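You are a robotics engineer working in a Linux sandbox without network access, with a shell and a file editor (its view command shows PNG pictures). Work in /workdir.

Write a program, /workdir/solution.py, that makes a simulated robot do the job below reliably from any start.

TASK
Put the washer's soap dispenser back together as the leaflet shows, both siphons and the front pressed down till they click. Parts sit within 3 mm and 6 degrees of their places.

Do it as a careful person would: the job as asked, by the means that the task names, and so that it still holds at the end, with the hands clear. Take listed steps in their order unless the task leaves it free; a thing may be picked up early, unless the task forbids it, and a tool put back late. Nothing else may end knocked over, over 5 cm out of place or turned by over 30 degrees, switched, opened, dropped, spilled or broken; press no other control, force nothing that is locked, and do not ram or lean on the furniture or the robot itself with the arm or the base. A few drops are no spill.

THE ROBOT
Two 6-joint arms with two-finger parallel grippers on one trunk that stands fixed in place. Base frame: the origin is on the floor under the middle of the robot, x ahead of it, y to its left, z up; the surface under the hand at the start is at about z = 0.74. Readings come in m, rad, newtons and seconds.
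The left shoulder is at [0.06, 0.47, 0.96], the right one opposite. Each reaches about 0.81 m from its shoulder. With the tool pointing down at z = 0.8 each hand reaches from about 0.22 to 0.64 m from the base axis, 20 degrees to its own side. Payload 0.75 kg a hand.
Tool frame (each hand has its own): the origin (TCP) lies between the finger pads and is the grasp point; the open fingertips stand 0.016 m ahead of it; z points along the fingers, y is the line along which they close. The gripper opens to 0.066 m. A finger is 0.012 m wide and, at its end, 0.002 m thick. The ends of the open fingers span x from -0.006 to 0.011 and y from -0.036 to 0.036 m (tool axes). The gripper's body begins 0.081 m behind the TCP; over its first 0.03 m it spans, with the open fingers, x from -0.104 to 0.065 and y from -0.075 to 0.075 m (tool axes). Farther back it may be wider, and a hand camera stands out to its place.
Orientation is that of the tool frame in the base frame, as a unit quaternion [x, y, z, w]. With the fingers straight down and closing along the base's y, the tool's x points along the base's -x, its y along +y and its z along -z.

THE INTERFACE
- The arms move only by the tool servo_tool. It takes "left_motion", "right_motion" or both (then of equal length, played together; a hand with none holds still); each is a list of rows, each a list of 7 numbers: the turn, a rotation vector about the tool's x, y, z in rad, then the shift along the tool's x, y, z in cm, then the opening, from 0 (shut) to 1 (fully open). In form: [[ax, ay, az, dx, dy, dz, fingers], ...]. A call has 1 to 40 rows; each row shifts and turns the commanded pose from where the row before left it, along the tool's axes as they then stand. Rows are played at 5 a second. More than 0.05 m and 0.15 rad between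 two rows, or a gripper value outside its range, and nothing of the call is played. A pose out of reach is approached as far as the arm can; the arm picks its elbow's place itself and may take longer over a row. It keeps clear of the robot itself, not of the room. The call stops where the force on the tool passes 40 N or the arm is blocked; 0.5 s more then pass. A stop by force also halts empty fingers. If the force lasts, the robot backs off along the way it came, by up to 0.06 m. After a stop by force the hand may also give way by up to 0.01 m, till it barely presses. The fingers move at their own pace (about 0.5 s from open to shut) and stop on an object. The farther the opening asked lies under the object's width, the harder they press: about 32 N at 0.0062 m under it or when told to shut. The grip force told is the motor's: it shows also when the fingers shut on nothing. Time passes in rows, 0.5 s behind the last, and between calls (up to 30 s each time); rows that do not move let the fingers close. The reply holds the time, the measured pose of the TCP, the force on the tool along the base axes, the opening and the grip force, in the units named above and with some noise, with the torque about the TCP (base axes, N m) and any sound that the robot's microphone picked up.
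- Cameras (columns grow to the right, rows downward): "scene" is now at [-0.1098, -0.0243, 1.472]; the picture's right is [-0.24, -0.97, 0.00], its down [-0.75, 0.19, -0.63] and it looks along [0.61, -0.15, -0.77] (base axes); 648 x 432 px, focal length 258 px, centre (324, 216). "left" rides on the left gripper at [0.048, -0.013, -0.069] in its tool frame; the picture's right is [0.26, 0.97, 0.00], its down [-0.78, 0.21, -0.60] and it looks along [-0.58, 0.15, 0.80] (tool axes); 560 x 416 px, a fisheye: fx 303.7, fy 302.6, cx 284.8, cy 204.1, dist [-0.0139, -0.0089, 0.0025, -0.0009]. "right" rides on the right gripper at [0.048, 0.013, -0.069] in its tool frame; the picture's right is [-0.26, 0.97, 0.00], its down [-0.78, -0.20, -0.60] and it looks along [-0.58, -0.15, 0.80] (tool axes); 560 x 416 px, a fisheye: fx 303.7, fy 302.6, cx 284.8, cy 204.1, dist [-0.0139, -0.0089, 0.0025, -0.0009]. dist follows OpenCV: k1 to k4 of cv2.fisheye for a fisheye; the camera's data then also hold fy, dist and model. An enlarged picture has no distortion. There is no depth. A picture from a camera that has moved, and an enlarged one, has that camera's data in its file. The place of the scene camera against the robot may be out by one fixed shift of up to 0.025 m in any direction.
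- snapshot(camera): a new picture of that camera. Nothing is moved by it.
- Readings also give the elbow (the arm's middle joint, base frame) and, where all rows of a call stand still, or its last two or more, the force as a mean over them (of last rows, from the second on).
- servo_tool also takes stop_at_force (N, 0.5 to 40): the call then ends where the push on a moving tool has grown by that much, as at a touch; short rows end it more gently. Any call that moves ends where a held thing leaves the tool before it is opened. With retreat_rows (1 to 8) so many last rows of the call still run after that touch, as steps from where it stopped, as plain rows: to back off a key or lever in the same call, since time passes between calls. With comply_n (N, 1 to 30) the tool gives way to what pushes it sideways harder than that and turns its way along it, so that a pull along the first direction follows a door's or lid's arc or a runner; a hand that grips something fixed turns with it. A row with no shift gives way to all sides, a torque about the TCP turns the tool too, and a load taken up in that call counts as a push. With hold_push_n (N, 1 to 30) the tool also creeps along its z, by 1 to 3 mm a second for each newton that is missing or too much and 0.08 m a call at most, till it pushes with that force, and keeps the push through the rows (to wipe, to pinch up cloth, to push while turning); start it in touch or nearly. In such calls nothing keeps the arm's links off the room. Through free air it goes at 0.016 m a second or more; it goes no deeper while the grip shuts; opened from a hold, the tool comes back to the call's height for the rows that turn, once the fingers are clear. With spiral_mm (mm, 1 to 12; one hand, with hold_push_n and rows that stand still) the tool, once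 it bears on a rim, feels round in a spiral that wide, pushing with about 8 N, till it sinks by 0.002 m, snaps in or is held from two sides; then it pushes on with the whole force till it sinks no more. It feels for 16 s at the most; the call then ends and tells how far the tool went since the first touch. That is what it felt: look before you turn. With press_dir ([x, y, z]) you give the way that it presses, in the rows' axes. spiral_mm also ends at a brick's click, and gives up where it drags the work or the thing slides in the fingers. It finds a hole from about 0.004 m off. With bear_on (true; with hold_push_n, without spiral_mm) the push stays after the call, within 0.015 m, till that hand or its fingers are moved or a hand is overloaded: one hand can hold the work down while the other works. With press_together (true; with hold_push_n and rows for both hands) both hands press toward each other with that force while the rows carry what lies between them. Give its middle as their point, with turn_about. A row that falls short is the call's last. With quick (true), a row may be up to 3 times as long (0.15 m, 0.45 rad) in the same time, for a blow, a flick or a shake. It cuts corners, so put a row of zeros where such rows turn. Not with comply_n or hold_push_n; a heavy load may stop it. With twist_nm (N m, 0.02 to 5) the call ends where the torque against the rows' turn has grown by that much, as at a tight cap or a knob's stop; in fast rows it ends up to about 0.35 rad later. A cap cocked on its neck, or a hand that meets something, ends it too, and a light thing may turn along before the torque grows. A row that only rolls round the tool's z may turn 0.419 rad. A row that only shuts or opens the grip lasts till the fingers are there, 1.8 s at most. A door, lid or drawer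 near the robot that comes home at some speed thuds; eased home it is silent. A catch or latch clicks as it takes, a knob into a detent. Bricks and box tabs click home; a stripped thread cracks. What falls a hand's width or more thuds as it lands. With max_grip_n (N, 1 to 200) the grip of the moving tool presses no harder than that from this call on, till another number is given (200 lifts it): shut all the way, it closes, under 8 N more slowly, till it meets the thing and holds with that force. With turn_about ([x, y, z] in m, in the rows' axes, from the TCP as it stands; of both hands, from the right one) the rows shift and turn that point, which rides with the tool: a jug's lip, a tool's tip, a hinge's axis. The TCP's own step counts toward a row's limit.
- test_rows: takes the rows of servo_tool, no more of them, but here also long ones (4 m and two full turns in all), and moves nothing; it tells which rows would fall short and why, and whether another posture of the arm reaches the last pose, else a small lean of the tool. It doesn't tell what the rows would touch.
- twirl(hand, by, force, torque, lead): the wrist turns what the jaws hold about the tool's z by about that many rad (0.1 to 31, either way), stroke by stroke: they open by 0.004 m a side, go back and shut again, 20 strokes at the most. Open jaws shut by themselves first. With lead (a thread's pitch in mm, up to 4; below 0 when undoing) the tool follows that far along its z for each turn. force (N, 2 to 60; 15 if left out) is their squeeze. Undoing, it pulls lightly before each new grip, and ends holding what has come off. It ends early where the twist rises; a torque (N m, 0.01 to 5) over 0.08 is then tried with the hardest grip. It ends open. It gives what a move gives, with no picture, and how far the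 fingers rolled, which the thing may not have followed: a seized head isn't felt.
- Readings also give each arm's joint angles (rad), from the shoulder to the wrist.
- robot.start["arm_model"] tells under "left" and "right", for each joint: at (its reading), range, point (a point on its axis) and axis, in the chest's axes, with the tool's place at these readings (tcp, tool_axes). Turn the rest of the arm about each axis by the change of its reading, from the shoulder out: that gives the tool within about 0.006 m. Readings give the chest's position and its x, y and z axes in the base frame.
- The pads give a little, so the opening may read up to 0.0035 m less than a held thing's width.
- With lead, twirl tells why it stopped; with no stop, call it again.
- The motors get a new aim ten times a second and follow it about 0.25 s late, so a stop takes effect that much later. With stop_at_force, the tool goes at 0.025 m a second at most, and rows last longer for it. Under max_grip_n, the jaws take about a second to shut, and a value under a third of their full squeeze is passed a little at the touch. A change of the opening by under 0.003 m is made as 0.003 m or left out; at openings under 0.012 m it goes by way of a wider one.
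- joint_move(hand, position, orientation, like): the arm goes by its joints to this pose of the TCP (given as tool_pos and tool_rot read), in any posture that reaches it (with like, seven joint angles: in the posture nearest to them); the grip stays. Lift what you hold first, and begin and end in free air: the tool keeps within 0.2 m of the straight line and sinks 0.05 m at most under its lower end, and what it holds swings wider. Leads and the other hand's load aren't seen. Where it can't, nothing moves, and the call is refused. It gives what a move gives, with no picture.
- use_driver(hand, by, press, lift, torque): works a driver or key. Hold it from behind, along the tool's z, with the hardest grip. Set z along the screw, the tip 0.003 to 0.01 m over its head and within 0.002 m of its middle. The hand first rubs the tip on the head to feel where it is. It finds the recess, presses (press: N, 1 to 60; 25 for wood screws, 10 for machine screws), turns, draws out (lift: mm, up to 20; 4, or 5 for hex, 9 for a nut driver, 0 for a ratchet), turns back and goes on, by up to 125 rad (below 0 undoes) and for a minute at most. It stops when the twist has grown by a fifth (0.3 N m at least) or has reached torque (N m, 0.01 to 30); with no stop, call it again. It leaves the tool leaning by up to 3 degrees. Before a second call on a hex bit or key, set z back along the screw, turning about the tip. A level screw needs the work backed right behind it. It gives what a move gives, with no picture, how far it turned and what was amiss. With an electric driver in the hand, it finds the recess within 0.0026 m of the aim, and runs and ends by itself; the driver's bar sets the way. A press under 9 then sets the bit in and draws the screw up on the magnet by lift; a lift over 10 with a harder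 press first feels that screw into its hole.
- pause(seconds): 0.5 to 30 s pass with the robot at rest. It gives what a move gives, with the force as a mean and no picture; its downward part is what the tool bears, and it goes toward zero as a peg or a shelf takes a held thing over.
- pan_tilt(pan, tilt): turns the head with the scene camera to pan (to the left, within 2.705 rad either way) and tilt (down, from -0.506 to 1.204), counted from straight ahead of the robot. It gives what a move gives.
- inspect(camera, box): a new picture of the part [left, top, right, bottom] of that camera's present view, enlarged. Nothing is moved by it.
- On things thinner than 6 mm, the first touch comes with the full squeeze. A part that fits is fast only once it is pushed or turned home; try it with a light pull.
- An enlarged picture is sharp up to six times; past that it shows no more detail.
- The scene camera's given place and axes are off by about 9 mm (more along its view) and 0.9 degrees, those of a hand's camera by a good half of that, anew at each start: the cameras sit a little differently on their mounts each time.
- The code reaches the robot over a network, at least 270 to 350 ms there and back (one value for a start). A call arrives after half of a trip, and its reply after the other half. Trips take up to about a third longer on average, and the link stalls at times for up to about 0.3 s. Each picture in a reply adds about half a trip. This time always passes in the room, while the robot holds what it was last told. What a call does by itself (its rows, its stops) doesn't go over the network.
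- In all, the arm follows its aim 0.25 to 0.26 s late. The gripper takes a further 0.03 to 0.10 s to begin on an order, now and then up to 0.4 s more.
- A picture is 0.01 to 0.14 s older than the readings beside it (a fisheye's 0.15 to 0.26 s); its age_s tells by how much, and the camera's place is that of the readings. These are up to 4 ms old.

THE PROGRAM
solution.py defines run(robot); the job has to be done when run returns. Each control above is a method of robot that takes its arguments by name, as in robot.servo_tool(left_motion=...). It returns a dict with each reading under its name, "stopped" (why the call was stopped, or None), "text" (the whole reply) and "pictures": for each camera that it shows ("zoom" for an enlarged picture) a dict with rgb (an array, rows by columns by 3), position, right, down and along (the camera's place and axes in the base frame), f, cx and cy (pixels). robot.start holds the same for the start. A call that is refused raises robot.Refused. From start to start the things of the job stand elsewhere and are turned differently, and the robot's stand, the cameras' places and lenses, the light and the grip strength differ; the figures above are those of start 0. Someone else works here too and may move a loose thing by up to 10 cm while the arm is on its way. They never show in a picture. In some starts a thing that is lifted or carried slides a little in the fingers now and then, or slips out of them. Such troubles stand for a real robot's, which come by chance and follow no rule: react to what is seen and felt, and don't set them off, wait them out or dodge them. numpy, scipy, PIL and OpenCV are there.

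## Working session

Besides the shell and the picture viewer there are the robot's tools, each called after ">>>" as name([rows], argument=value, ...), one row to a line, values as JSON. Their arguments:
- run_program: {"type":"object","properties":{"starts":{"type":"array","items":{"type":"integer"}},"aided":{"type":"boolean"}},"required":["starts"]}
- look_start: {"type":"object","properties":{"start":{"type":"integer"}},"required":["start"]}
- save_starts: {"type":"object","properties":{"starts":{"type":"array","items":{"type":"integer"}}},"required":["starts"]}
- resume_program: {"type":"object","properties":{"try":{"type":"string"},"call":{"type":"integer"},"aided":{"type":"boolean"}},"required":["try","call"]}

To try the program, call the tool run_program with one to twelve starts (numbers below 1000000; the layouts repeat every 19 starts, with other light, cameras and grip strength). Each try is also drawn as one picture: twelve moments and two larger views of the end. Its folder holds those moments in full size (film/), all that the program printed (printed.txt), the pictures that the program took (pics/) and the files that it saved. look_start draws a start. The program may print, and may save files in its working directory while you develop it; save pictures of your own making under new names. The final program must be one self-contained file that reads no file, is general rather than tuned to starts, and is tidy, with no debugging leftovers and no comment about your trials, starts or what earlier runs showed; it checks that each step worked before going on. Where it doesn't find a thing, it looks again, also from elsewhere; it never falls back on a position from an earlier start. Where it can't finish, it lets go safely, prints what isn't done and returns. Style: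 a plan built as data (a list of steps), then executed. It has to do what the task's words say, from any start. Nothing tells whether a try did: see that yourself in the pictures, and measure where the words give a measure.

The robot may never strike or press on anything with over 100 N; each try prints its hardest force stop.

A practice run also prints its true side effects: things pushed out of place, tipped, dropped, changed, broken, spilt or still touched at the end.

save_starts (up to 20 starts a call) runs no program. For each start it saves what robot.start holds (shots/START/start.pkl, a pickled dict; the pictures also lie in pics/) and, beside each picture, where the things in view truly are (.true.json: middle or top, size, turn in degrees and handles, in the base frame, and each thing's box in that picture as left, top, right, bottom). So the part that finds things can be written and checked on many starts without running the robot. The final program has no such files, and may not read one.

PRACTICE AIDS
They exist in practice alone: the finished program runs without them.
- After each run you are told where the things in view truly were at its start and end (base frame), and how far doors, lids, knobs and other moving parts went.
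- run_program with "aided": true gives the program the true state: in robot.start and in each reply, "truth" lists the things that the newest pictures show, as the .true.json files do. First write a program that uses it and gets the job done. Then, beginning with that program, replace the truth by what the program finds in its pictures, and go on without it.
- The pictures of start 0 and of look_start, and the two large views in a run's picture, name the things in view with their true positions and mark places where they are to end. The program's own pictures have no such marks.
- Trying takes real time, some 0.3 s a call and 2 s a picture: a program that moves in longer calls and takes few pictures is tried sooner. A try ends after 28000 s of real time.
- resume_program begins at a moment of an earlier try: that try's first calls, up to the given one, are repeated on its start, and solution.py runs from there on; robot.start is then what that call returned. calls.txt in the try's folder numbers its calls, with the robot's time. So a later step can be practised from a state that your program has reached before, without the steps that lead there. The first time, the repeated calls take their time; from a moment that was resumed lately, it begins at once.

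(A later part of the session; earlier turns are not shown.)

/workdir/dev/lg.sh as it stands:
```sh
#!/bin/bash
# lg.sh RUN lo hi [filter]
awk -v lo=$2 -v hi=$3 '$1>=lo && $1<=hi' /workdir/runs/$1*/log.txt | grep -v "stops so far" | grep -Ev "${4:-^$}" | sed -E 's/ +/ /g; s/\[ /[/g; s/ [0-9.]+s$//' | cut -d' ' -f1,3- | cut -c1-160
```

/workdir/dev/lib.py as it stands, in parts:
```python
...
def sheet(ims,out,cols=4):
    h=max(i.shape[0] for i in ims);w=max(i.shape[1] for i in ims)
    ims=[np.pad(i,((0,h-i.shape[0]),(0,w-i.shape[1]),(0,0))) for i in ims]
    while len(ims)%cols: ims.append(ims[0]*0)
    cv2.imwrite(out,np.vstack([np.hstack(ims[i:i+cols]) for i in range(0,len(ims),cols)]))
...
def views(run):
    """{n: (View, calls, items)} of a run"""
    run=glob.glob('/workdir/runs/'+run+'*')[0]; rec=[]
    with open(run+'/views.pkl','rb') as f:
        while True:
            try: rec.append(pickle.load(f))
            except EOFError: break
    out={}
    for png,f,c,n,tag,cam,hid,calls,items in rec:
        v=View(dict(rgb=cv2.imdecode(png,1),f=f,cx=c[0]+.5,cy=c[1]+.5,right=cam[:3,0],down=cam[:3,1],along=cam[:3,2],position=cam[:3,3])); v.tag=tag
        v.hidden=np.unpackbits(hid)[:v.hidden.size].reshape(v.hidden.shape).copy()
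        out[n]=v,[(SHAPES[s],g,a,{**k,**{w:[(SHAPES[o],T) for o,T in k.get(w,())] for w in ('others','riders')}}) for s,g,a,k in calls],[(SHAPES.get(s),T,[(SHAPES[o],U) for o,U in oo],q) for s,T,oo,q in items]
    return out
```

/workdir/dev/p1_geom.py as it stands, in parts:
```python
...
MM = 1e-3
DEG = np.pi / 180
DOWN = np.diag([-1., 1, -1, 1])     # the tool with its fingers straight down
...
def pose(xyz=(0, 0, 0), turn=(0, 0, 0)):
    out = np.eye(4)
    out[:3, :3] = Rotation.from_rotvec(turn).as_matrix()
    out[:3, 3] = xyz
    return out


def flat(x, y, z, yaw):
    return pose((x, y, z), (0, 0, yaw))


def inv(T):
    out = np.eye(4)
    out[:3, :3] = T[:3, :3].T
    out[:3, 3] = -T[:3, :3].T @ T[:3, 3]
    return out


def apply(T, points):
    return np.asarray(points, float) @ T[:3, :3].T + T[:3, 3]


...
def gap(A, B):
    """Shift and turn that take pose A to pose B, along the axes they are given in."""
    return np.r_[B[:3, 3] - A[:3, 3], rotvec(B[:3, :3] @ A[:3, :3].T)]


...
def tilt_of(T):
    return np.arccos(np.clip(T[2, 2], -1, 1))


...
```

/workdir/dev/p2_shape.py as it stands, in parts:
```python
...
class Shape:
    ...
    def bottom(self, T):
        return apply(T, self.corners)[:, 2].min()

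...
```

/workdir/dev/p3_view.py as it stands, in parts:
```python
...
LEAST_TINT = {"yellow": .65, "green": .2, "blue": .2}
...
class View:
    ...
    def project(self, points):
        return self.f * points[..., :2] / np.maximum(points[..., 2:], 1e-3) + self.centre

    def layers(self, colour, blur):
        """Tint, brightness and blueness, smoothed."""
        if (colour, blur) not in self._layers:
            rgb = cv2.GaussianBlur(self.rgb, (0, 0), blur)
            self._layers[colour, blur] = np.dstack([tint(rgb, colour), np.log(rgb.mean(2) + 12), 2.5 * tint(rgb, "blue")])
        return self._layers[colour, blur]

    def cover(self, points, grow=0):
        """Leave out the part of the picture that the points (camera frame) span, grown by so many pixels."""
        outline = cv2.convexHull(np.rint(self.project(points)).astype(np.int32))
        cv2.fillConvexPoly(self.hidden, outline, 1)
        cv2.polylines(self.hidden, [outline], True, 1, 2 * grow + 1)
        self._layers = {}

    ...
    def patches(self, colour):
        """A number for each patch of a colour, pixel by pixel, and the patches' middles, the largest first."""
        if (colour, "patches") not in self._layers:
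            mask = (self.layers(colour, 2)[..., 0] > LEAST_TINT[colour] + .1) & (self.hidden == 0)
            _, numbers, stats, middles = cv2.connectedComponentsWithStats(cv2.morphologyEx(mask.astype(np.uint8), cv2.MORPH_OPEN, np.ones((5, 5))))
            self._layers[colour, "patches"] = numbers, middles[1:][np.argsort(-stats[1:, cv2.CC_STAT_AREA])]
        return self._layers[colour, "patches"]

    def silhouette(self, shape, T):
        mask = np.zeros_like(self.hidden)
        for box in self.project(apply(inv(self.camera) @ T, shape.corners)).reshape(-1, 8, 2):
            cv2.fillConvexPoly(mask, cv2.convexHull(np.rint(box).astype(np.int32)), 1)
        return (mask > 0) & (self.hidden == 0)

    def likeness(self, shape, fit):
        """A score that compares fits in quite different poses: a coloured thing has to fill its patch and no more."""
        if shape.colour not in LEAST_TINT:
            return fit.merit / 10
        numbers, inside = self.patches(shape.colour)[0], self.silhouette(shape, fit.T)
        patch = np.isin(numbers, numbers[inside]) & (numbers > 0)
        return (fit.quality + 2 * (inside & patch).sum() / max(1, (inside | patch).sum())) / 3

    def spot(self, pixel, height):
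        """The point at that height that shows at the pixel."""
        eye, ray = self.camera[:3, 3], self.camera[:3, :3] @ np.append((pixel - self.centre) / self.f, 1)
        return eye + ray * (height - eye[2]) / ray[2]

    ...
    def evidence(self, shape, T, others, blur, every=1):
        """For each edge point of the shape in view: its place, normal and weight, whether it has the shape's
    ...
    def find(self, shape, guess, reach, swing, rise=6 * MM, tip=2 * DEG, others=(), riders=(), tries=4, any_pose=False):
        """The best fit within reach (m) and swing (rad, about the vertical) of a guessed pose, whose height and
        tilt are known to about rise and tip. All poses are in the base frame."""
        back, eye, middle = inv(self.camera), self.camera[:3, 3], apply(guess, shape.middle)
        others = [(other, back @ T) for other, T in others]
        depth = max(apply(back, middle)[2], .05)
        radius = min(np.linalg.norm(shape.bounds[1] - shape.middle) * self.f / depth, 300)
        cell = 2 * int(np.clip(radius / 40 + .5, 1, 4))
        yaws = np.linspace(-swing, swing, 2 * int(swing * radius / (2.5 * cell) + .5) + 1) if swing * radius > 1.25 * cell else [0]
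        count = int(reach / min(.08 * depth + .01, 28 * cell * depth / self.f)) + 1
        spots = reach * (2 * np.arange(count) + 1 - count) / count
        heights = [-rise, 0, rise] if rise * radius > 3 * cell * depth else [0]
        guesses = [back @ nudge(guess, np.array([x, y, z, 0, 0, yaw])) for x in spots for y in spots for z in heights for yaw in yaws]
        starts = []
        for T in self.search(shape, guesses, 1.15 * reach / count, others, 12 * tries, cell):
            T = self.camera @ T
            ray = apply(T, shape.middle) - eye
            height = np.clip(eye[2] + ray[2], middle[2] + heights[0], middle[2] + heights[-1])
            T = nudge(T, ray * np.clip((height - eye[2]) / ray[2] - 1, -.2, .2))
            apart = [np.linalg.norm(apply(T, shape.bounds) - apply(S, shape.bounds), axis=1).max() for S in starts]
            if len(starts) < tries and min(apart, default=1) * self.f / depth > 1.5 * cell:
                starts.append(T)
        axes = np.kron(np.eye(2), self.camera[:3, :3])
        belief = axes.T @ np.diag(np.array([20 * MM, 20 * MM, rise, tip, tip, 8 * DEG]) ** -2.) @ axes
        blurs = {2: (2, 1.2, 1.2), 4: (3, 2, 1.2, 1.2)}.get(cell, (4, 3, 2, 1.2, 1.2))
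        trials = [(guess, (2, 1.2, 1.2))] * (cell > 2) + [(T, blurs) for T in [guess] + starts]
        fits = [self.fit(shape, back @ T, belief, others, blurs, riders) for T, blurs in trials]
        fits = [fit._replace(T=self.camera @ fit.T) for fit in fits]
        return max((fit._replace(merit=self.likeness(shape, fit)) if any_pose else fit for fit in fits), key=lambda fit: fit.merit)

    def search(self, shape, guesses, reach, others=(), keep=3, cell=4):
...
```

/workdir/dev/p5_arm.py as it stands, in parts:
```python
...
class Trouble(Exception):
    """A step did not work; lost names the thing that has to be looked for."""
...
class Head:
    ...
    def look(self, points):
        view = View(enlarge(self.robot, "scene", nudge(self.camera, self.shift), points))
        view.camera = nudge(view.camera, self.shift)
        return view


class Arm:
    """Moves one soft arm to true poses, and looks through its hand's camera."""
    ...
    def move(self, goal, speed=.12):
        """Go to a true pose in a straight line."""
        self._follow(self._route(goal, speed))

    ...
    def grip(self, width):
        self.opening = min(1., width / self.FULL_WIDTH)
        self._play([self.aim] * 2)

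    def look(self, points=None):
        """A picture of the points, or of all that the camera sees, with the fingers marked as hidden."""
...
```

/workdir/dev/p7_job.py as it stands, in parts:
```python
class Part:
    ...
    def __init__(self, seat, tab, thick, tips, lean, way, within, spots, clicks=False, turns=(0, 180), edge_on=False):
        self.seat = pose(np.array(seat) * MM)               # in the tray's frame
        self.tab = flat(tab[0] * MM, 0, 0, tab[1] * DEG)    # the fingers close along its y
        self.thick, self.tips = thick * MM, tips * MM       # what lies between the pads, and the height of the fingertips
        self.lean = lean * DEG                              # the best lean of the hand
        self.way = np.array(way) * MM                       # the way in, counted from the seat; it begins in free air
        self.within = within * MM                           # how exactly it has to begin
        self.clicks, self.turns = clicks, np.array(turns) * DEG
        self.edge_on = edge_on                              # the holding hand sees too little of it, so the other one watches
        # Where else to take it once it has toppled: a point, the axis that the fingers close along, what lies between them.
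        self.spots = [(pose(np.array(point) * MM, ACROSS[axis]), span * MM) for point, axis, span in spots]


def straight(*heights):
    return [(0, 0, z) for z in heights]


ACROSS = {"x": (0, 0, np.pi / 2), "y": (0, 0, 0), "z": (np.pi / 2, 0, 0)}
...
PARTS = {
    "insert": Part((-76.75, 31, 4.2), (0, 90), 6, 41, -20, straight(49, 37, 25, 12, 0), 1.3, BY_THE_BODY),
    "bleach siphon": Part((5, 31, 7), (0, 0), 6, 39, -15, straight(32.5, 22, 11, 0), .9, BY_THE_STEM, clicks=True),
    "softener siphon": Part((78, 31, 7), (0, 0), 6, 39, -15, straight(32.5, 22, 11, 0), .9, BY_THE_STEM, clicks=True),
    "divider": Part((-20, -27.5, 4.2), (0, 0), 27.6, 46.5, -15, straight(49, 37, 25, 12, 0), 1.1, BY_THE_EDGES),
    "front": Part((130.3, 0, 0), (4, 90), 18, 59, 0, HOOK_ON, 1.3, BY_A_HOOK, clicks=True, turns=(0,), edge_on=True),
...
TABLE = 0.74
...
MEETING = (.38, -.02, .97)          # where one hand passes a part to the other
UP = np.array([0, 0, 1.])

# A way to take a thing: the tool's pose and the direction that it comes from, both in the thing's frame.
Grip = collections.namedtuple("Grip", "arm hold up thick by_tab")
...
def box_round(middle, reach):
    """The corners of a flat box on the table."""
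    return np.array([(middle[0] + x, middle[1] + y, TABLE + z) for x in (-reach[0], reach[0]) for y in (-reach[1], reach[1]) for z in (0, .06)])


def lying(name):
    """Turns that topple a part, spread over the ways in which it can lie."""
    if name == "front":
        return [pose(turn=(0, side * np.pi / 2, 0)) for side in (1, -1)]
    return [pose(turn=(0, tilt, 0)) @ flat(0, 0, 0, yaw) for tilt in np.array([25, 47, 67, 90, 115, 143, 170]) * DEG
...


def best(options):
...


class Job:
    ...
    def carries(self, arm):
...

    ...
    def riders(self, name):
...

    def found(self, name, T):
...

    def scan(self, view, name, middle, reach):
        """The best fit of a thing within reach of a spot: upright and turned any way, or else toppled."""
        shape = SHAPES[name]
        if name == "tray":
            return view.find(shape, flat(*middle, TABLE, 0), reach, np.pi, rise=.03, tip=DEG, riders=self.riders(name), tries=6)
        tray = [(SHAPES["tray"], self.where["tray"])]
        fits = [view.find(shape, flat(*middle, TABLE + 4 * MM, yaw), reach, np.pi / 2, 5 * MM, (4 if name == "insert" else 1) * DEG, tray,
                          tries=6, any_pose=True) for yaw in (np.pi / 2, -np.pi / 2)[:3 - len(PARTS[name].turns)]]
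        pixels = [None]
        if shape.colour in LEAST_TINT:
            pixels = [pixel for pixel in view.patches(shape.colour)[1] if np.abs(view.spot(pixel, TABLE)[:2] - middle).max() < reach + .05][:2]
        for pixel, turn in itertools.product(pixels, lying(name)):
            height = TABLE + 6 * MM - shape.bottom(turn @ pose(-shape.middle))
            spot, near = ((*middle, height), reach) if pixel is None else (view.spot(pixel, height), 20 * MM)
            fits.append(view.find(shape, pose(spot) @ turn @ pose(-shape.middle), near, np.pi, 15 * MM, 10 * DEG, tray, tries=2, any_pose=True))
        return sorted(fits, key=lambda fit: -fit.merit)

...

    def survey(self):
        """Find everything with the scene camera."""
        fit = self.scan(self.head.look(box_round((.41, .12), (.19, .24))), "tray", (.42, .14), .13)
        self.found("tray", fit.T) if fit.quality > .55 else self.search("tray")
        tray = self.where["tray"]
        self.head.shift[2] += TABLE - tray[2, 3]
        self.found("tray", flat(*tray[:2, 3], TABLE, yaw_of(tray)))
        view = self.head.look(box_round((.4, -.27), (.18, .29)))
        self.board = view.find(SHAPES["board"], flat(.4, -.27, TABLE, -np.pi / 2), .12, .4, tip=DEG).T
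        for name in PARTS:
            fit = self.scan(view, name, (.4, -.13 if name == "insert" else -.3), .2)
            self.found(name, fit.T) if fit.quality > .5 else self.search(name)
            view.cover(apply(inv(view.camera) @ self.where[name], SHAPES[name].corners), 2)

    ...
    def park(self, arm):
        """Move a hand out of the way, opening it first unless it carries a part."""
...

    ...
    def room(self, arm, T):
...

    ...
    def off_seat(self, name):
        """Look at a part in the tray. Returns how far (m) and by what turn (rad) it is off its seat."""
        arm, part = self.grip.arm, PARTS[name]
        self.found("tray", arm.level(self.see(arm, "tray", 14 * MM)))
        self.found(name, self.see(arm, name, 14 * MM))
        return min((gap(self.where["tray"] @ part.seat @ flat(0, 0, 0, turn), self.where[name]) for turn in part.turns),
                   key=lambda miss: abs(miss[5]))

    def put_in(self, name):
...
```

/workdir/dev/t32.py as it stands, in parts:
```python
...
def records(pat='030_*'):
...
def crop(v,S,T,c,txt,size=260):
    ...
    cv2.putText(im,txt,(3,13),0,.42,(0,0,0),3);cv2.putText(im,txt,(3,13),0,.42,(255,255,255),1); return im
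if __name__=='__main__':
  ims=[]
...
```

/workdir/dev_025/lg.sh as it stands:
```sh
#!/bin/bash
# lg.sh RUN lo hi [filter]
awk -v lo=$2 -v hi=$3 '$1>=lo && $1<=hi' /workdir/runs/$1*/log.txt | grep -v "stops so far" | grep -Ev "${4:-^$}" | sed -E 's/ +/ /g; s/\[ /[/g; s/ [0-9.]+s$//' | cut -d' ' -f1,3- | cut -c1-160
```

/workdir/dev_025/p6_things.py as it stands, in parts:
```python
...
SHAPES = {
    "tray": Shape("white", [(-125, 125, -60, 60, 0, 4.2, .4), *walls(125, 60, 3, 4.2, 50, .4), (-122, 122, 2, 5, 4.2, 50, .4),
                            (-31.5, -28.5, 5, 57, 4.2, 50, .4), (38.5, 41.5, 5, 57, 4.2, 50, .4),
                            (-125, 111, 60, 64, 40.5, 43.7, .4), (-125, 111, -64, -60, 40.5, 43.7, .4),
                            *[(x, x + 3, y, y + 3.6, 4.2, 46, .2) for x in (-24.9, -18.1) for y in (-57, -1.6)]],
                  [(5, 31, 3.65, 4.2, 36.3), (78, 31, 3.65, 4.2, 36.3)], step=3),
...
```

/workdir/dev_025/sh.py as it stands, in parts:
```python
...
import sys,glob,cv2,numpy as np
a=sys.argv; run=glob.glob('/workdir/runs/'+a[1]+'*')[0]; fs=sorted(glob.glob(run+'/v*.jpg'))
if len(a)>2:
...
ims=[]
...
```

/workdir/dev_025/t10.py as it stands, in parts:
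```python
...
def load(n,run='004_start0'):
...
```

View /tmp/a.jpg

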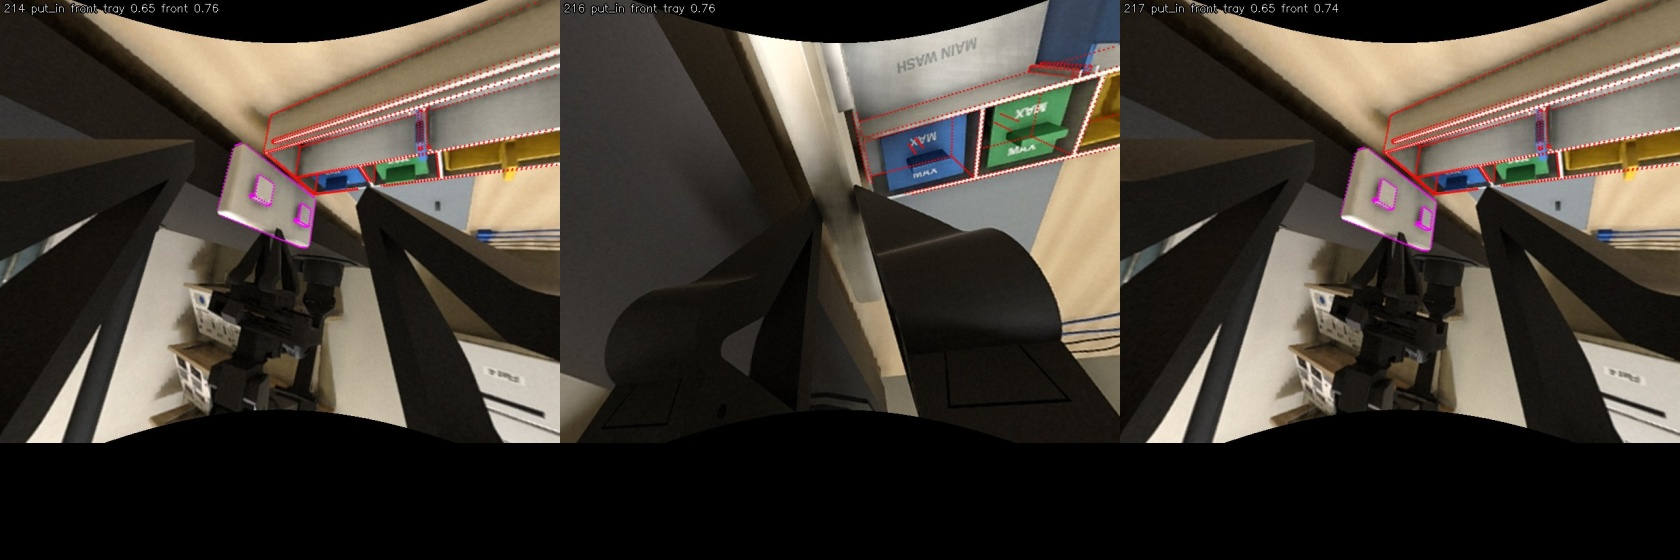

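```bash
cd /workdir/dev; python3 - <<'E'
from lib import *
print([(n,v[0].tag) for n,v in views('030_start1/').items()][:20]) if 0 else None
print(glob.glob('/workdir/runs/030_start1*'))
E
sed -i "s#run=glob.glob('/workdir/runs/'+run+'\*')\[0\]; rec#run=sorted(glob.glob('/workdir/runs/'+run+'*'))[0]; rec#" lib.py; sed -i "s#run=glob.glob('/workdir/runs/'+a\[1\]+'\*')\[0\]#run=sorted(glob.glob('/workdir/runs/'+a[1]+'*'))[0]#" sh.py; sed -i 's#/workdir/runs/$1\*/log.txt#$(ls -d /workdir/runs/$1* | head -1)/log.txt#' lg.sh; time timeout 570 python3 t32.py
```

```text
['/workdir/runs/030_start11', '/workdir/runs/030_start1']
1 inse t0 z772: | 0.81(q70 t168) 0.79(q69 t3) d[-23  -2  -6] 9s
1 blea t138 z769: | 0.88(q75 t158) 0.88(q75 t157) d[-11   4  14] 3s | 0.88(q72 t139) 0.88(q72 t139) d[-6 -6 -3] 4s
1 soft t55 z768: | 0.87(q86 t54) 0.87(q84 t125) d[ 1 -1 -5] 3s | 0.68(q61 t128) 0.67(q61 t128) d[-14 -16   3] 4s
1 divi t87 z748: | 0.82(q73 t87) 0.82(q73 t85) d[-10  -7  -5] 6s | 0.74(q70 t75) 0.74(q69 t74) d[ -5 -10   2] 7s
1 fron t90 z763: | 0.42(q58 t79) 0.37(q45 t93) d[11  5 -2] 1s | 0.69(q72 t91) 0.67(q93 t88) d[-7 -3 -2] 1s
11 inse t87 z770: | 0.84(q84 t89) 0.84(q85 t89) d[-4 -3 -6] 4s | 0.78(q74 t94) 0.77(q63 t105) d[  9 -11 -10] 5s
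11 blea t138 z769: | 0.92(q83 t137) 0.91(q81 t139) d[ 12 -11 -14] 3s | 0.88(q76 t137) 0.88(q77 t138) d[ 3 -9 -4] 4s
11 soft t56 z803: | 0.84(q79 t154) 0.84(q80 t51) d[-5 -5 -6] 3s | 0.72(q64 t125) 0.68(q50 t34) d[ -8 -11   5] 4s
11 divi t108 z763: | 0.87(q74 t109) 0.86(q72 t108) d[-7 -6  3] 6s | 0.85(q69 t107) 0.82(q69 t97) d[-2 -7 -9] 4s
11 fron t90 z768: | 0.54(q68 t90) 0.44(q60 t0) d[-13  55 -11] 1s | 0.69(q94 t88) 0.66(q73 t88) d[  5  -9 -10] 1s
2 inse t6 z775: | 0.87(q76 t15) 0.84(q80 t166) d[-2  3  6] 5s | 0.81(q88 t175) 0.81(q88 t173) d[-9  3 -7] 6s
2 blea t54 z775: | 0.70(q73 t53) 0.69(q68 t54) d[-4  2 -8] 3s | 0.69(q58 t49) 0.65(q52 t41) d[-6  3 -2] 4s
2 soft t150 z766: | 0.89(q82 t151) 0.88(q82 t151) d[-11   4   3] 4s | 0.86(q77 t149) 0.85(q73 t149) d[-6  3 -3] 4s
2 divi t88 z743: | 0.55(q34 t92) 0.55(q34 t119) d[-25   6  24] 3s
2 fron t77 z767: | 0.51(q66 t0) 0.45(q61 t88) d[-45   0  18] 1s | 0.67(q92 t75) 0.39(q57 t93) d[-2  7 -2] 1s
6 inse t87 z764: | 0.71(q78 t140) 0.70(q83 t126) d[ 4 -7 12] 5s | 0.76(q63 t91) 0.68(q47 t4) d[27 -7 -3] 5s
6 blea t64 z765: | 0.84(q79 t65) 0.75(q61 t65) d[ 11 -13 -10] 3s | 0.79(q68 t60) 0.64(q54 t120) d[  3 -12  -6] 3s
6 soft t55 z768: | 0.82(q79 t144) 0.81(q75 t56) d[-6 -5 -5] 3s | 0.76(q70 t125) 0.74(q68 t124) d[-11  -6   4] 3s
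6 divi t88 z743: | 0.81(q71 t130) 0.80(q69 t133) d[-151  -43   42] 6s
6 fron t90 z753: | 0.73(q85 t91) 0.45(q61 t0) d[ 1  2 -8] 1s | 0.66(q91 t88) 0.32(q52 t0) d[  4 -14  -3] 1s
9 inse t0 z772: | 0.87(q85 t119) 0.86(q84 t160) d[  9  -3 -15] 4s | 0.81(q67 t95) 0.80(q56 t2) d[ 16  -2 -20] 5s
9 blea t150 z766: | 0.84(q81 t151) 0.82(q76 t152) d[11  0 -4] 3s | 0.77(q60 t29) 0.77(q61 t29) d[ -4   1 -17] 3s
9 divi t88 z743: | 0.82(q76 t88) 0.77(q67 t80) d[12 -5 -6] 5s
9 fron t90 z767: | 0.62(q60 t82) 0.43(q58 t88) d[ 8 -2 -8] 1s | 0.65(q91 t91) 0.65(q73 t87) d[  6  -2 -11] 1s
real	2m38.663s
user	2m36.093s
sys	0m0.549s
```

View /tmp/a.jpg

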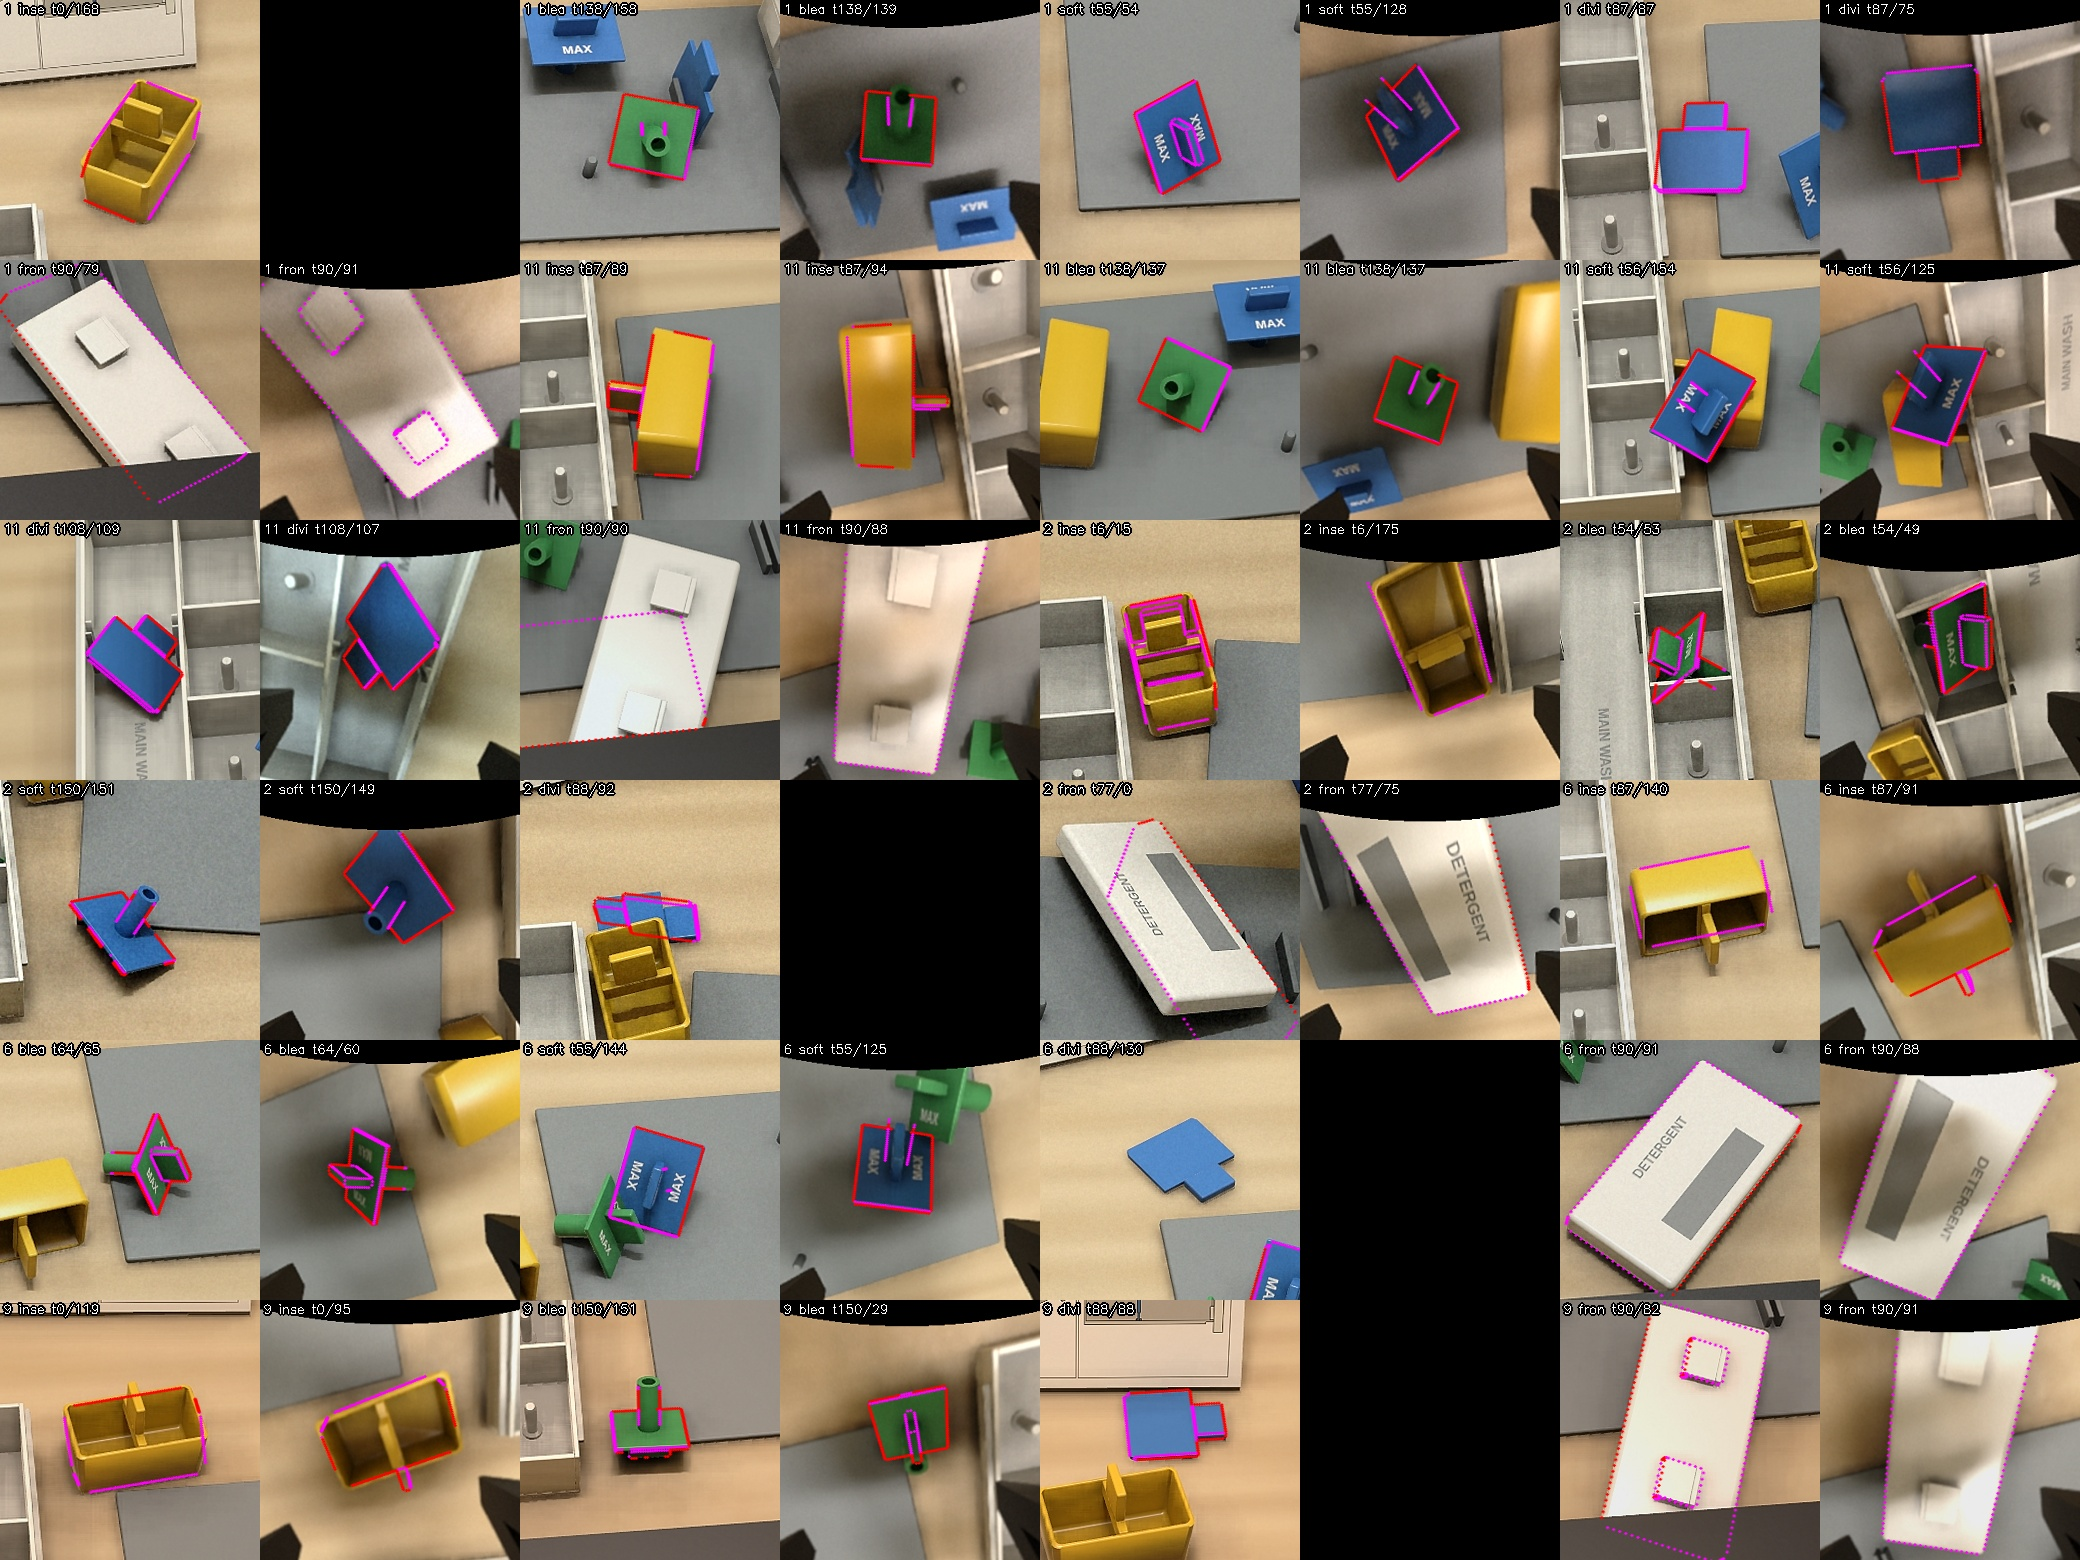

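```bash
cd /workdir/runs; for r in 0[12]*; do [ -f $r/log.txt ] || continue; awk -v r=$r '/==/{if($4!="recover")step=$4" "$5} /TROUBLE.*(left the tool|slipped)/{print r, $1, $2"s", step, "| prev:", substr(prev,11,70), "|", substr($0,index($0,"row"),8)} {if($0 !~ />/ && $0 !~ /TROUBLE/) prev=$0}' $r/log.txt; done | cut -c1-170; ls -d 0[12]* | wc -l
```

```text
023_start4 201 500s put_in divider | prev:   see_both off seat [-1.2  0.9 47.2] mm [ 1.  -0.  -0.2] deg pads [-0. | row 9 (r
026_start13 169 428s put_in front | prev:   find front q0.59 m4.4 (421.2 -348.7 744.4) yaw -90.9 tilt 1.5 d [-0. | row 7 (r
026_start17 40 109s put_in insert | prev:   move (374.7 -130.6 907.8) yaw 111.0 tilt 19.0 bend 1.64 miss [-0.9 - | row 10 (
40
```

```bash
cd /workdir/dev; cat > t33.py <<'E'
"""two-view candidates with features"""
from t32 import *
def feats(v,S,T,oth):
    back=inv(v.camera); oth=[(o,back@t) for o,t in oth]; e=v.evidence(S,back@T,oth,1.2)
    if e is None: return np.zeros(8)
    place,normal,signed,tinted,strength,where=e; hit=tinted*(strength*np.exp(-.5*(where/1.2)**2)).max(1)
    px=v.project(place); sil=v.silhouette(S,T)
    # one point a cell
    cell=np.unique(np.rint(px/3).astype(int),axis=0,return_inverse=True,return_counts=True); w=1/cell[2][cell[1].ravel()]
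    q=np.average(hit,weights=np.where(signed,1,.3)); iou=0; region=sil
    if S.colour in LEAST_TINT:
        num=v.patches(S.colour)[0]; patch=np.isin(num,num[sil])&(num>0); iou=(sil&patch).sum()/max(1,(sil|patch).sum()); region=patch|sil
    L=v.layers(S.colour,1.2)[...,1]; g=np.hypot(cv2.Sobel(L,cv2.CV_32F,1,0),cv2.Sobel(L,cv2.CV_32F,0,1))/4; g=g**2/(g**2+.08**2)
    near=np.zeros_like(v.hidden)
    for p in np.rint(px).astype(int): cv2.circle(near,tuple(p),4,1,-1)
    region=cv2.erode(region.astype('u1'),np.ones((5,5),'u1'))>0
    un=(g*region*(near==0)).sum()/max(1,(g*region).sum())
    return np.array([q,iou,(w*hit).sum(),w.sum(),un,np.sqrt(sil.sum()),(w*hit*signed).sum(),(w*signed).sum()])
def same(S,name,A,B,tol=12*DEG):
    return min(np.linalg.norm(gap(A@flat(0,0,0,t),B)[3:]) for t in (PARTS[name].turns if name!='bleach siphon' else np.arange(2)*np.pi))<tol and np.linalg.norm(apply(A,S.middle)-apply(B,S.middle))<.04
if __name__=='__main__':
  out=[]
  for run,name,tr,head,hand,where in records():
    if hand is None: continue
    job=object.__new__(Job); job.where=where; job.seated=[]; S=SHAPES[name]; c=np.array(tr['centre']); cands=[]; tray=[(SHAPES['tray'],where['tray'])]
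    for v,reach in ((head,.13),(hand,.05)):
        mine=[]
        for F in job.scan(v,name,c[:2]+[.01,-.01],reach):
            if len(mine)<5 and not any(same(S,name,F.T,T) for T in mine): mine.append(F.T)
        cands+=mine
    rows=[]
    for T in cands:
        Fs=[v.find(S,T,25*MM,6*DEG,12*MM,3*DEG,tray,any_pose=True) for v in (head,hand)]
        rows.append((Fs[0].T,Fs[1].T,feats(head,S,Fs[0].T,tray),feats(hand,S,Fs[1].T,tray),Fs[0].merit,Fs[1].merit))
    out.append((run,name,tr,rows))
  pickle.dump(out,open('/tmp/two.pkl','wb'))
E
time timeout 570 python3 t33.py; cat > t34.py <<'E'
from t32 import *
D=pickle.load(open('/tmp/two.pkl','rb'))
def sc(f,a,b,c,d,t=.3): return a*f[0]+b*f[1]+c*(f[2]-t*f[3])/max(f[5],1)*3/4-d*f[4]
for a,b,c,d,e in ((1,2,0,0,0),(1,2,0,0,1),(0,2,1,0,1),(0,1,1,0,1),(1,2,1,0,1),(1,2,0,1,1),(1,1,0,1,1),(1,2,1,1,1),(0,0,1,0,1),(1,2,.5,.5,1),(1,2,.5,0,1),(1,2,.5,0,2)):
    line=''; ms=[]
    for run,name,tr,rows in D:
        s=np.array([sc(r[2],a,b,c,d)+sc(r[3],a,b,c,d)-e*np.linalg.norm(gap(r[0],r[1])[3:]) for r in rows])
        ok=np.array([abs(tilt_of(r[1])/DEG-tr['tilt'])<13 and np.linalg.norm(apply(r[1],SHAPES[name].middle)-tr['centre'])<.025 for r in rows])
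        m=s[ok].max(initial=-9)-s[~ok].max(initial=-9); ms.append(m); line+='%5.1f'%np.clip(m,-.9,.9)
    print((a,b,c,d,e),line,sum(np.array(ms)>0))
print(' '*15,' '.join(n[:4] for _,n,_,_ in D))
E
python3 t34.py
```

```text
(1, 2, 0, 0, 0)   0.2  0.2  0.1  0.4  0.0  0.5  0.2  0.9  0.7 -0.0  0.9  0.7  0.5 -0.9  0.9  0.1  0.5 -0.1  0.7  0.7 17
(1, 2, 0, 0, 1)   0.3  0.2  0.2  0.4  0.2  0.5  0.2  0.9  0.7 -0.0  0.9  0.7  0.6 -0.9  0.9  0.2  0.5 -0.1  0.7  0.7 17
(0, 2, 1, 0, 1)   0.2  0.7  0.3  0.4  0.1  0.5  0.5  0.9  0.4  0.9  0.9  0.7  0.2 -0.9  0.9  0.3  0.4  0.8  0.7  0.3 19
(0, 1, 1, 0, 1)   0.1  0.6  0.3  0.4  0.1  0.5  0.4  0.9  0.4  0.9  0.9  0.6  0.2 -0.9  0.9  0.3  0.4  0.6  0.5  0.3 19
(1, 2, 1, 0, 1)   0.3  0.8  0.3  0.7  0.1  0.9  0.6  0.9  0.9  0.9  0.9  0.9  0.7 -0.9  0.9  0.4  0.9  0.8  0.9  0.9 19
(1, 2, 0, 1, 1)   0.4  0.6  0.2  0.5  0.2  0.7  0.5  0.9  0.3  0.7  0.9  0.4  0.4 -0.9  0.9  0.4  0.3  0.4  0.6  0.6 19
(1, 1, 0, 1, 1)   0.4  0.6  0.2  0.5  0.2  0.7  0.4  0.9  0.3  0.6  0.9  0.2  0.4 -0.9  0.9  0.3  0.3  0.3  0.4  0.6 19
(1, 2, 1, 1, 1)   0.5  0.9  0.3  0.9  0.2  0.9  0.9  0.9  0.6  0.9  0.9  0.8  0.6 -0.9  0.9  0.6  0.7  0.9  0.9  0.9 19
(0, 0, 1, 0, 1)   0.1  0.6  0.3  0.4  0.2  0.4  0.3  0.5  0.4  0.9  0.6  0.4  0.2 -0.9  0.8  0.3  0.4  0.5  0.3  0.3 19
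(1, 2, 0.5, 0.5, 1)   0.3  0.7  0.2  0.6  0.2  0.8  0.6  0.9  0.6  0.8  0.9  0.7  0.6 -0.9  0.9  0.4  0.7  0.6  0.9  0.9 19
(1, 2, 0.5, 0, 1)   0.3  0.5  0.2  0.6  0.1  0.7  0.4  0.9  0.8  0.5  0.9  0.9  0.7 -0.9  0.9  0.3  0.7  0.3  0.8  0.9 19
(1, 2, 0.5, 0, 2)   0.3  0.5  0.4  0.6  0.3  0.7  0.4  0.9  0.9  0.4  0.9  0.9  0.7 -0.9  0.9  0.3  0.7  0.3  0.8  0.9 19
                blea soft divi fron inse blea soft divi fron inse blea soft fron inse blea soft fron inse blea fron
real	2m49.468s
user	2m47.232s
sys	0m0.637s
```

```bash
cd /workdir/dev; python3 - <<'E'
s=open('p3_view.py').read()
old=s[s.index("    def silhouette(self"):s.index("    def spot(self")]
new='''    def likeness(self, shape, T, others):
        """A score that compares quite different poses (camera frame): by the edges that are there or missing, and by
        how well a coloured thing fills its patch."""
        seen, inside = self.evidence(shape, T, others, 1.2), np.zeros_like(self.hidden)
        if seen is None or len(seen[0]) < 12:
            return -1
        for box in self.project(apply(T, shape.corners)).reshape(-1, 8, 2):
            cv2.fillConvexPoly(inside, cv2.convexHull(np.rint(box).astype(np.int32)), 1)
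        inside = (inside > 0) & (self.hidden == 0)
        place, _, signed, tinted, strength, where = seen
        hit = tinted * (strength * np.exp(-.5 * (where / 1.2) ** 2)).max(1)
        _, cell, crowd = np.unique(np.rint(self.project(place) / 3) @ [1, 1j], return_inverse=True, return_counts=True)
        score = np.average(hit, weights=np.where(signed, 1, .3)) + .75 * ((hit - .3) / crowd[cell]).sum() / np.sqrt(inside.sum() + 1)
        if shape.colour in LEAST_TINT:
            numbers = self.patches(shape.colour)[0]
            patch = np.isin(numbers, numbers[inside]) & (numbers > 0)
            score += 2 * (inside & patch).sum() / max(1, (inside | patch).sum())
        return score

'''
s=s.replace(old,new)
s=s.replace('''        fits = [fit._replace(T=self.camera @ fit.T) for fit in fits]
        return max((fit._replace(merit=self.likeness(shape, fit)) if any_pose else fit for fit in fits), key=lambda fit: fit.merit)
''','''        best = max((fit._replace(merit=self.likeness(shape, fit.T, others)) if any_pose else fit for fit in fits), key=lambda fit: fit.merit)
        return best._replace(T=self.camera @ best.T)
''')
s=s.replace("""tilt are known to about rise and tip. All poses are in the base frame.\"\"\"""","""tilt are known to about rise and tip. With any_pose its merit is its likeness. All poses are in the base frame.\"\"\"""")
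open('p3_view.py','w').write(s)

s=open('p7_job.py').read()
old=s[s.index("    def scan(self"):s.index("    def survey(self")]
new='''    def upright(self, view, name, middle, reach):
        """The best fit of a thing that stands within reach of a spot, turned any way."""
        shape = SHAPES[name]
        if name == "tray":
            return view.find(shape, flat(*middle, TABLE, 0), reach, np.pi, rise=.03, tip=DEG, riders=self.riders(name), tries=6)
        return max((view.find(shape, flat(*middle, TABLE + 4 * MM, yaw), reach, np.pi / 2, 5 * MM, (4 if name == "insert" else 1) * DEG,
                              [(SHAPES["tray"], self.where["tray"])], tries=6)
                    for yaw in (np.pi / 2, -np.pi / 2)[:3 - len(PARTS[name].turns)]), key=lambda fit: fit.merit)

    def refit(self, view, name, T, swing=6 * DEG, tip=3 * DEG, reach=25 * MM, tries=4):
        return view.find(SHAPES[name], T, reach, swing, 14 * MM, tip, [(SHAPES["tray"], self.where["tray"])], tries=tries, any_pose=True)

    def scan(self, view, name, middle, reach):
        """The likeliest few ways in which a part stands or lies within reach of a spot."""
        shape, pixels = SHAPES[name], [None]
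        fits = [self.refit(view, name, self.upright(view, name, middle, reach).T)]
        if shape.colour in LEAST_TINT:
            pixels = [pixel for pixel in view.patches(shape.colour)[1] if np.abs(view.spot(pixel, TABLE)[:2] - middle).max() < reach + .05][:2]
        for pixel, turn in itertools.product(pixels, lying(name)):
            height = TABLE + 6 * MM - shape.bottom(turn @ pose(-shape.middle))
            spot, near = ((*middle, height), reach) if pixel is None else (view.spot(pixel, height), 20 * MM)
            fits.append(self.refit(view, name, pose(spot) @ turn @ pose(-shape.middle), np.pi, 10 * DEG, near, 6 if pixel is None else 2))
        kept = []
        for fit in sorted(fits, key=lambda fit: -fit.merit):
            if all(np.linalg.norm(PARTS[name].gap(other.T, fit.T) / np.repeat([.04, 12 * DEG], 3)) > 1 for other in kept):
                kept.append(fit)
        return kept[:5]

    def cover_others(self, view, name):
        """Leave out of a picture the other parts of the same colour."""
        for other, T in self.where.items():
            if other != name and SHAPES[other].colour == SHAPES[name].colour != "white":
                view.cover(apply(inv(view.camera) @ T, SHAPES[other].corners), 2)
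        return view

    def look_down(self, spot, height):
        """A picture of a spot from above, by a free hand; None if none gets there."""
        options = []
        for arm, yaw, lean in itertools.product((self.right, self.left), np.arange(-3, 4) * 30 * DEG, (0, 20 * DEG, 40 * DEG)):
            T = flat(*spot, TABLE, yaw) @ DOWN @ pose(turn=(0, -lean, 0)) @ pose((-height / 8, 0, -height / np.cos(lean / 2)))
            if not self.carries(arm) and arm.room(T) > 0:
                options.append((min(arm.room(T), .3) - .5 * lean - .1 * abs(yaw) + .1 * (arm is self.right), (arm, T)))
        if options:
            arm, T = best(options)
            arm.grip(Arm.FULL_WIDTH)
            arm.move(T)
            view = arm.look()
            self.park(arm)
            return view

    def views(self, name):
        """Pictures to look for a thing in, each with the middle and the reach of what it covers."""
        if name in self.where:
            spot = self.where[name][:2, 3]
            yield self.head.look(box_round(spot, .15 + SHAPES[name].bounds[1, [0, 0]] / 2)), spot, .15
        for spot in ((.42, -.3), (.42, 0), (.42, .3)):
            yield self.head.look(box_round(spot, (.24, .24))), spot, .22
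        for spot in itertools.product((.28, .48), (-.35, -.1, .15)):
            yield self.look_down(spot, .22), spot, .14

    def search(self, name):
        """Look for a thing from one place after another. How a part lies is told from two pictures together."""
        shape = SHAPES[name]
        for first, spot, reach in self.views(name):
            if first and name == "tray":
                fit = self.upright(first, name, spot, reach)
                if fit.quality > .5:
                    return self.found(name, fit.T)
            elif first:
                fits = self.scan(self.cover_others(first, name), name, spot, reach)
                if fits[0].merit > SOMEWHAT_LIKE[shape.colour == "white"]:
                    spot = apply(fits[0].T, shape.middle)[:2]
                    second = self.cover_others(self.look_down(spot, .11 + 1.3 * shape.bounds[1, 1]) or first, name)
                    pairs = [[self.refit(view, name, fit.T) for view in (first, second)] for fit in fits + self.scan(second, name, spot, .06)]
                    a, b = max(pairs, key=lambda pair: pair[0].merit + pair[1].merit - np.linalg.norm(gap(pair[0].T, pair[1].T)[3:]))
                    if b.quality > .45 and b.merit > SOMEWHAT_LIKE[shape.colour == "white"]:
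                        return self.found(name, b.T)
        raise Trouble("the %s is not in sight" % name, name)

'''
s=s.replace(old,new)
s=s.replace('fit = self.scan(self.head.look(box_round((.41, .12)','fit = self.upright(self.head.look(box_round((.41, .12)').replace("fit = self.scan(view, name, (.4, -.13","fit = self.upright(view, name, (.4, -.13")
s=s.replace('''        self.spots = [(pose(np.array(point) * MM, ACROSS[axis]), span * MM) for point, axis, span in spots]
''','''        self.spots = [(pose(np.array(point) * MM, ACROSS[axis]), span * MM) for point, axis, span in spots]

    def gap(self, A, B):
        """The gap between two poses of the part, whichever way round it is."""
        return min((gap(A @ flat(0, 0, 0, turn), B) for turn in self.turns), key=lambda miss: np.linalg.norm(miss[3:]))
''')
s=s.replace('''        return min((gap(self.where["tray"] @ part.seat @ flat(0, 0, 0, turn), self.where[name]) for turn in part.turns),
                   key=lambda miss: abs(miss[5]))
''','''        return part.gap(self.where["tray"] @ part.seat, self.where[name])
''')
s=s.replace("UP = np.array([0, 0, 1.])\n","UP = np.array([0, 0, 1.])\nSOMEWHAT_LIKE = (1.2, .5)           # the least likeness of a coloured part, and of a white one\n")
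open('p7_job.py','w').write(s)
E
cat > t35.py <<'E'
from t32 import *
ims=[]
for run,name,tr,head,hand,where in records():
    if sys.argv[1:] and name[:3] not in sys.argv[1]: continue
    job=object.__new__(Job); job.where=where; job.seated=[]; S=SHAPES[name]; c=np.array(tr['centre']); t=time.time()
    for o in list(where):
        if o not in ('tray',name) and list(PARTS).index(o)<list(PARTS).index(name): del where[o]
    fits=job.scan(job.cover_others(head,name),name,c[:2]+[.02,-.03],.15); spot=apply(fits[0].T,S.middle)[:2]; second=job.cover_others(hand or head,name)
    pairs=[[job.refit(v,name,f.T) for v in (head,second)] for f in fits+job.scan(second,name,spot,.06)]
    s=np.array([a.merit+b.merit-np.linalg.norm(gap(a.T,b.T)[3:]) for a,b in pairs]); a,b=pairs[s.argmax()]
    ok=np.array([abs(tilt_of(y.T)/DEG-tr['tilt'])<13 and np.linalg.norm(apply(y.T,S.middle)-c)<.025 for x,y in pairs])
    print('%s %s t%d: first %.2f  a %.2f b %.2f q%.2f t%.0f d%s margin %.1f %.0fs'%(run[9:],name[:4],tr['tilt'],fits[0].merit,a.merit,b.merit,b.quality,tilt_of(b.T)/DEG,np.rint((apply(b.T,S.middle)-c)*1e3).astype(int),s[ok].max(initial=-5)-s[~ok].max(initial=-5),time.time()-t),flush=True)
    if not ok[s.argmax()]: ims+=[crop(head,S,a.T,c,run[9:]+name),crop(second,S,b.T,c,'')]
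if ims: sheet(ims,'/tmp/a.jpg',4)
E
time timeout 570 python3 t35.py
```

```text
1 inse t0: first 3.43  a 3.46 b 3.46 q0.76 t2 d[  8  -9 -18] margin 1.2 20s
1 blea t138: first 3.19  a 2.98 b 3.11 q0.72 t140 d[-6 -6 -4] margin 0.3 10s
1 soft t55: first 3.61  a 3.63 b 2.83 q0.68 t53 d[ -3 -10  -4] margin 0.8 11s
1 divi t87: first 3.10  a 3.09 b 2.70 q0.66 t96 d[-4 -9  3] margin 0.7 18s
1 fron t90: first 0.86  a 0.87 b 1.13 q0.93 t92 d[ -7  -2 -10] margin 0.7 4s
11 inse t87: first 3.15  a 3.15 b 2.56 q0.63 t88 d[ 2 -7  1] margin 0.1 15s
11 blea t138: first 3.29  a 3.32 b 3.16 q0.77 t138 d[ 3 -9 -5] margin 0.5 10s
11 soft t56: first 3.31  a 3.27 b 2.92 q0.70 t55 d[ 4 -7 -4] margin 0.6 10s
11 divi t108: first 3.06  a 3.11 b 2.86 q0.67 t108 d[-3 -7 -7] margin 1.6 12s
11 fron t90: first 0.79  a 0.94 b 1.16 q0.94 t88 d[  5  -9 -11] margin 1.0 4s
2 inse t6: first 3.48  a 3.50 b 3.07 q0.73 t4 d[-1  3 -9] margin 1.0 14s
2 blea t54: first 2.60  a 2.49 b 2.50 q0.65 t50 d[-6  3 -2] margin 1.4 8s
2 soft t150: first 3.24  a 3.24 b 3.04 q0.77 t149 d[-7  3 -3] margin 1.1 9s
2 divi t88: first 1.86  a 1.93 b 1.93 q0.62 t93 d[ 8 23 -7] margin -8.9 10s
2 fron t77: first 0.78  a 0.77 b 0.80 q0.63 t6 d[-55 -27  29] margin -0.4 4s
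6 inse t87: first 2.50  a 2.35 b 2.62 q0.64 t91 d[27 -8 -4] margin -9.8 13s
6 blea t64: first 3.49  a 3.49 b 3.11 q0.66 t61 d[  2 -12  -6] margin 1.9 9s
6 soft t55: first 3.12  a 3.13 b 2.97 q0.74 t56 d[  1 -12  -4] margin 0.4 10s
6 divi t88: first 2.74  a 2.80 b 2.80 q0.67 t136 d[  2 -11   4] margin -10.6 12s
6 fron t90: first 1.17  a 1.16 b 1.11 q0.91 t87 d[  4 -14  -3] margin 0.9 3s
9 inse t0: first 3.52  a 3.53 b 3.15 q0.68 t2 d[  5  -2 -15] margin 0.7 15s
9 blea t150: first 3.21  a 3.25 b 2.92 q0.67 t151 d[ 4  0 -3] margin 1.1 9s
9 divi t88: first 3.03  a 3.06 b 3.06 q0.77 t88 d[15 -5 -9] margin 1.2 12s
9 fron t90: first 0.93  a 0.95 b 1.12 q0.92 t89 d[  6  -2 -11] margin 1.0 4s
real	4m13.154s
user	4m8.417s
sys	0m0.785s
```

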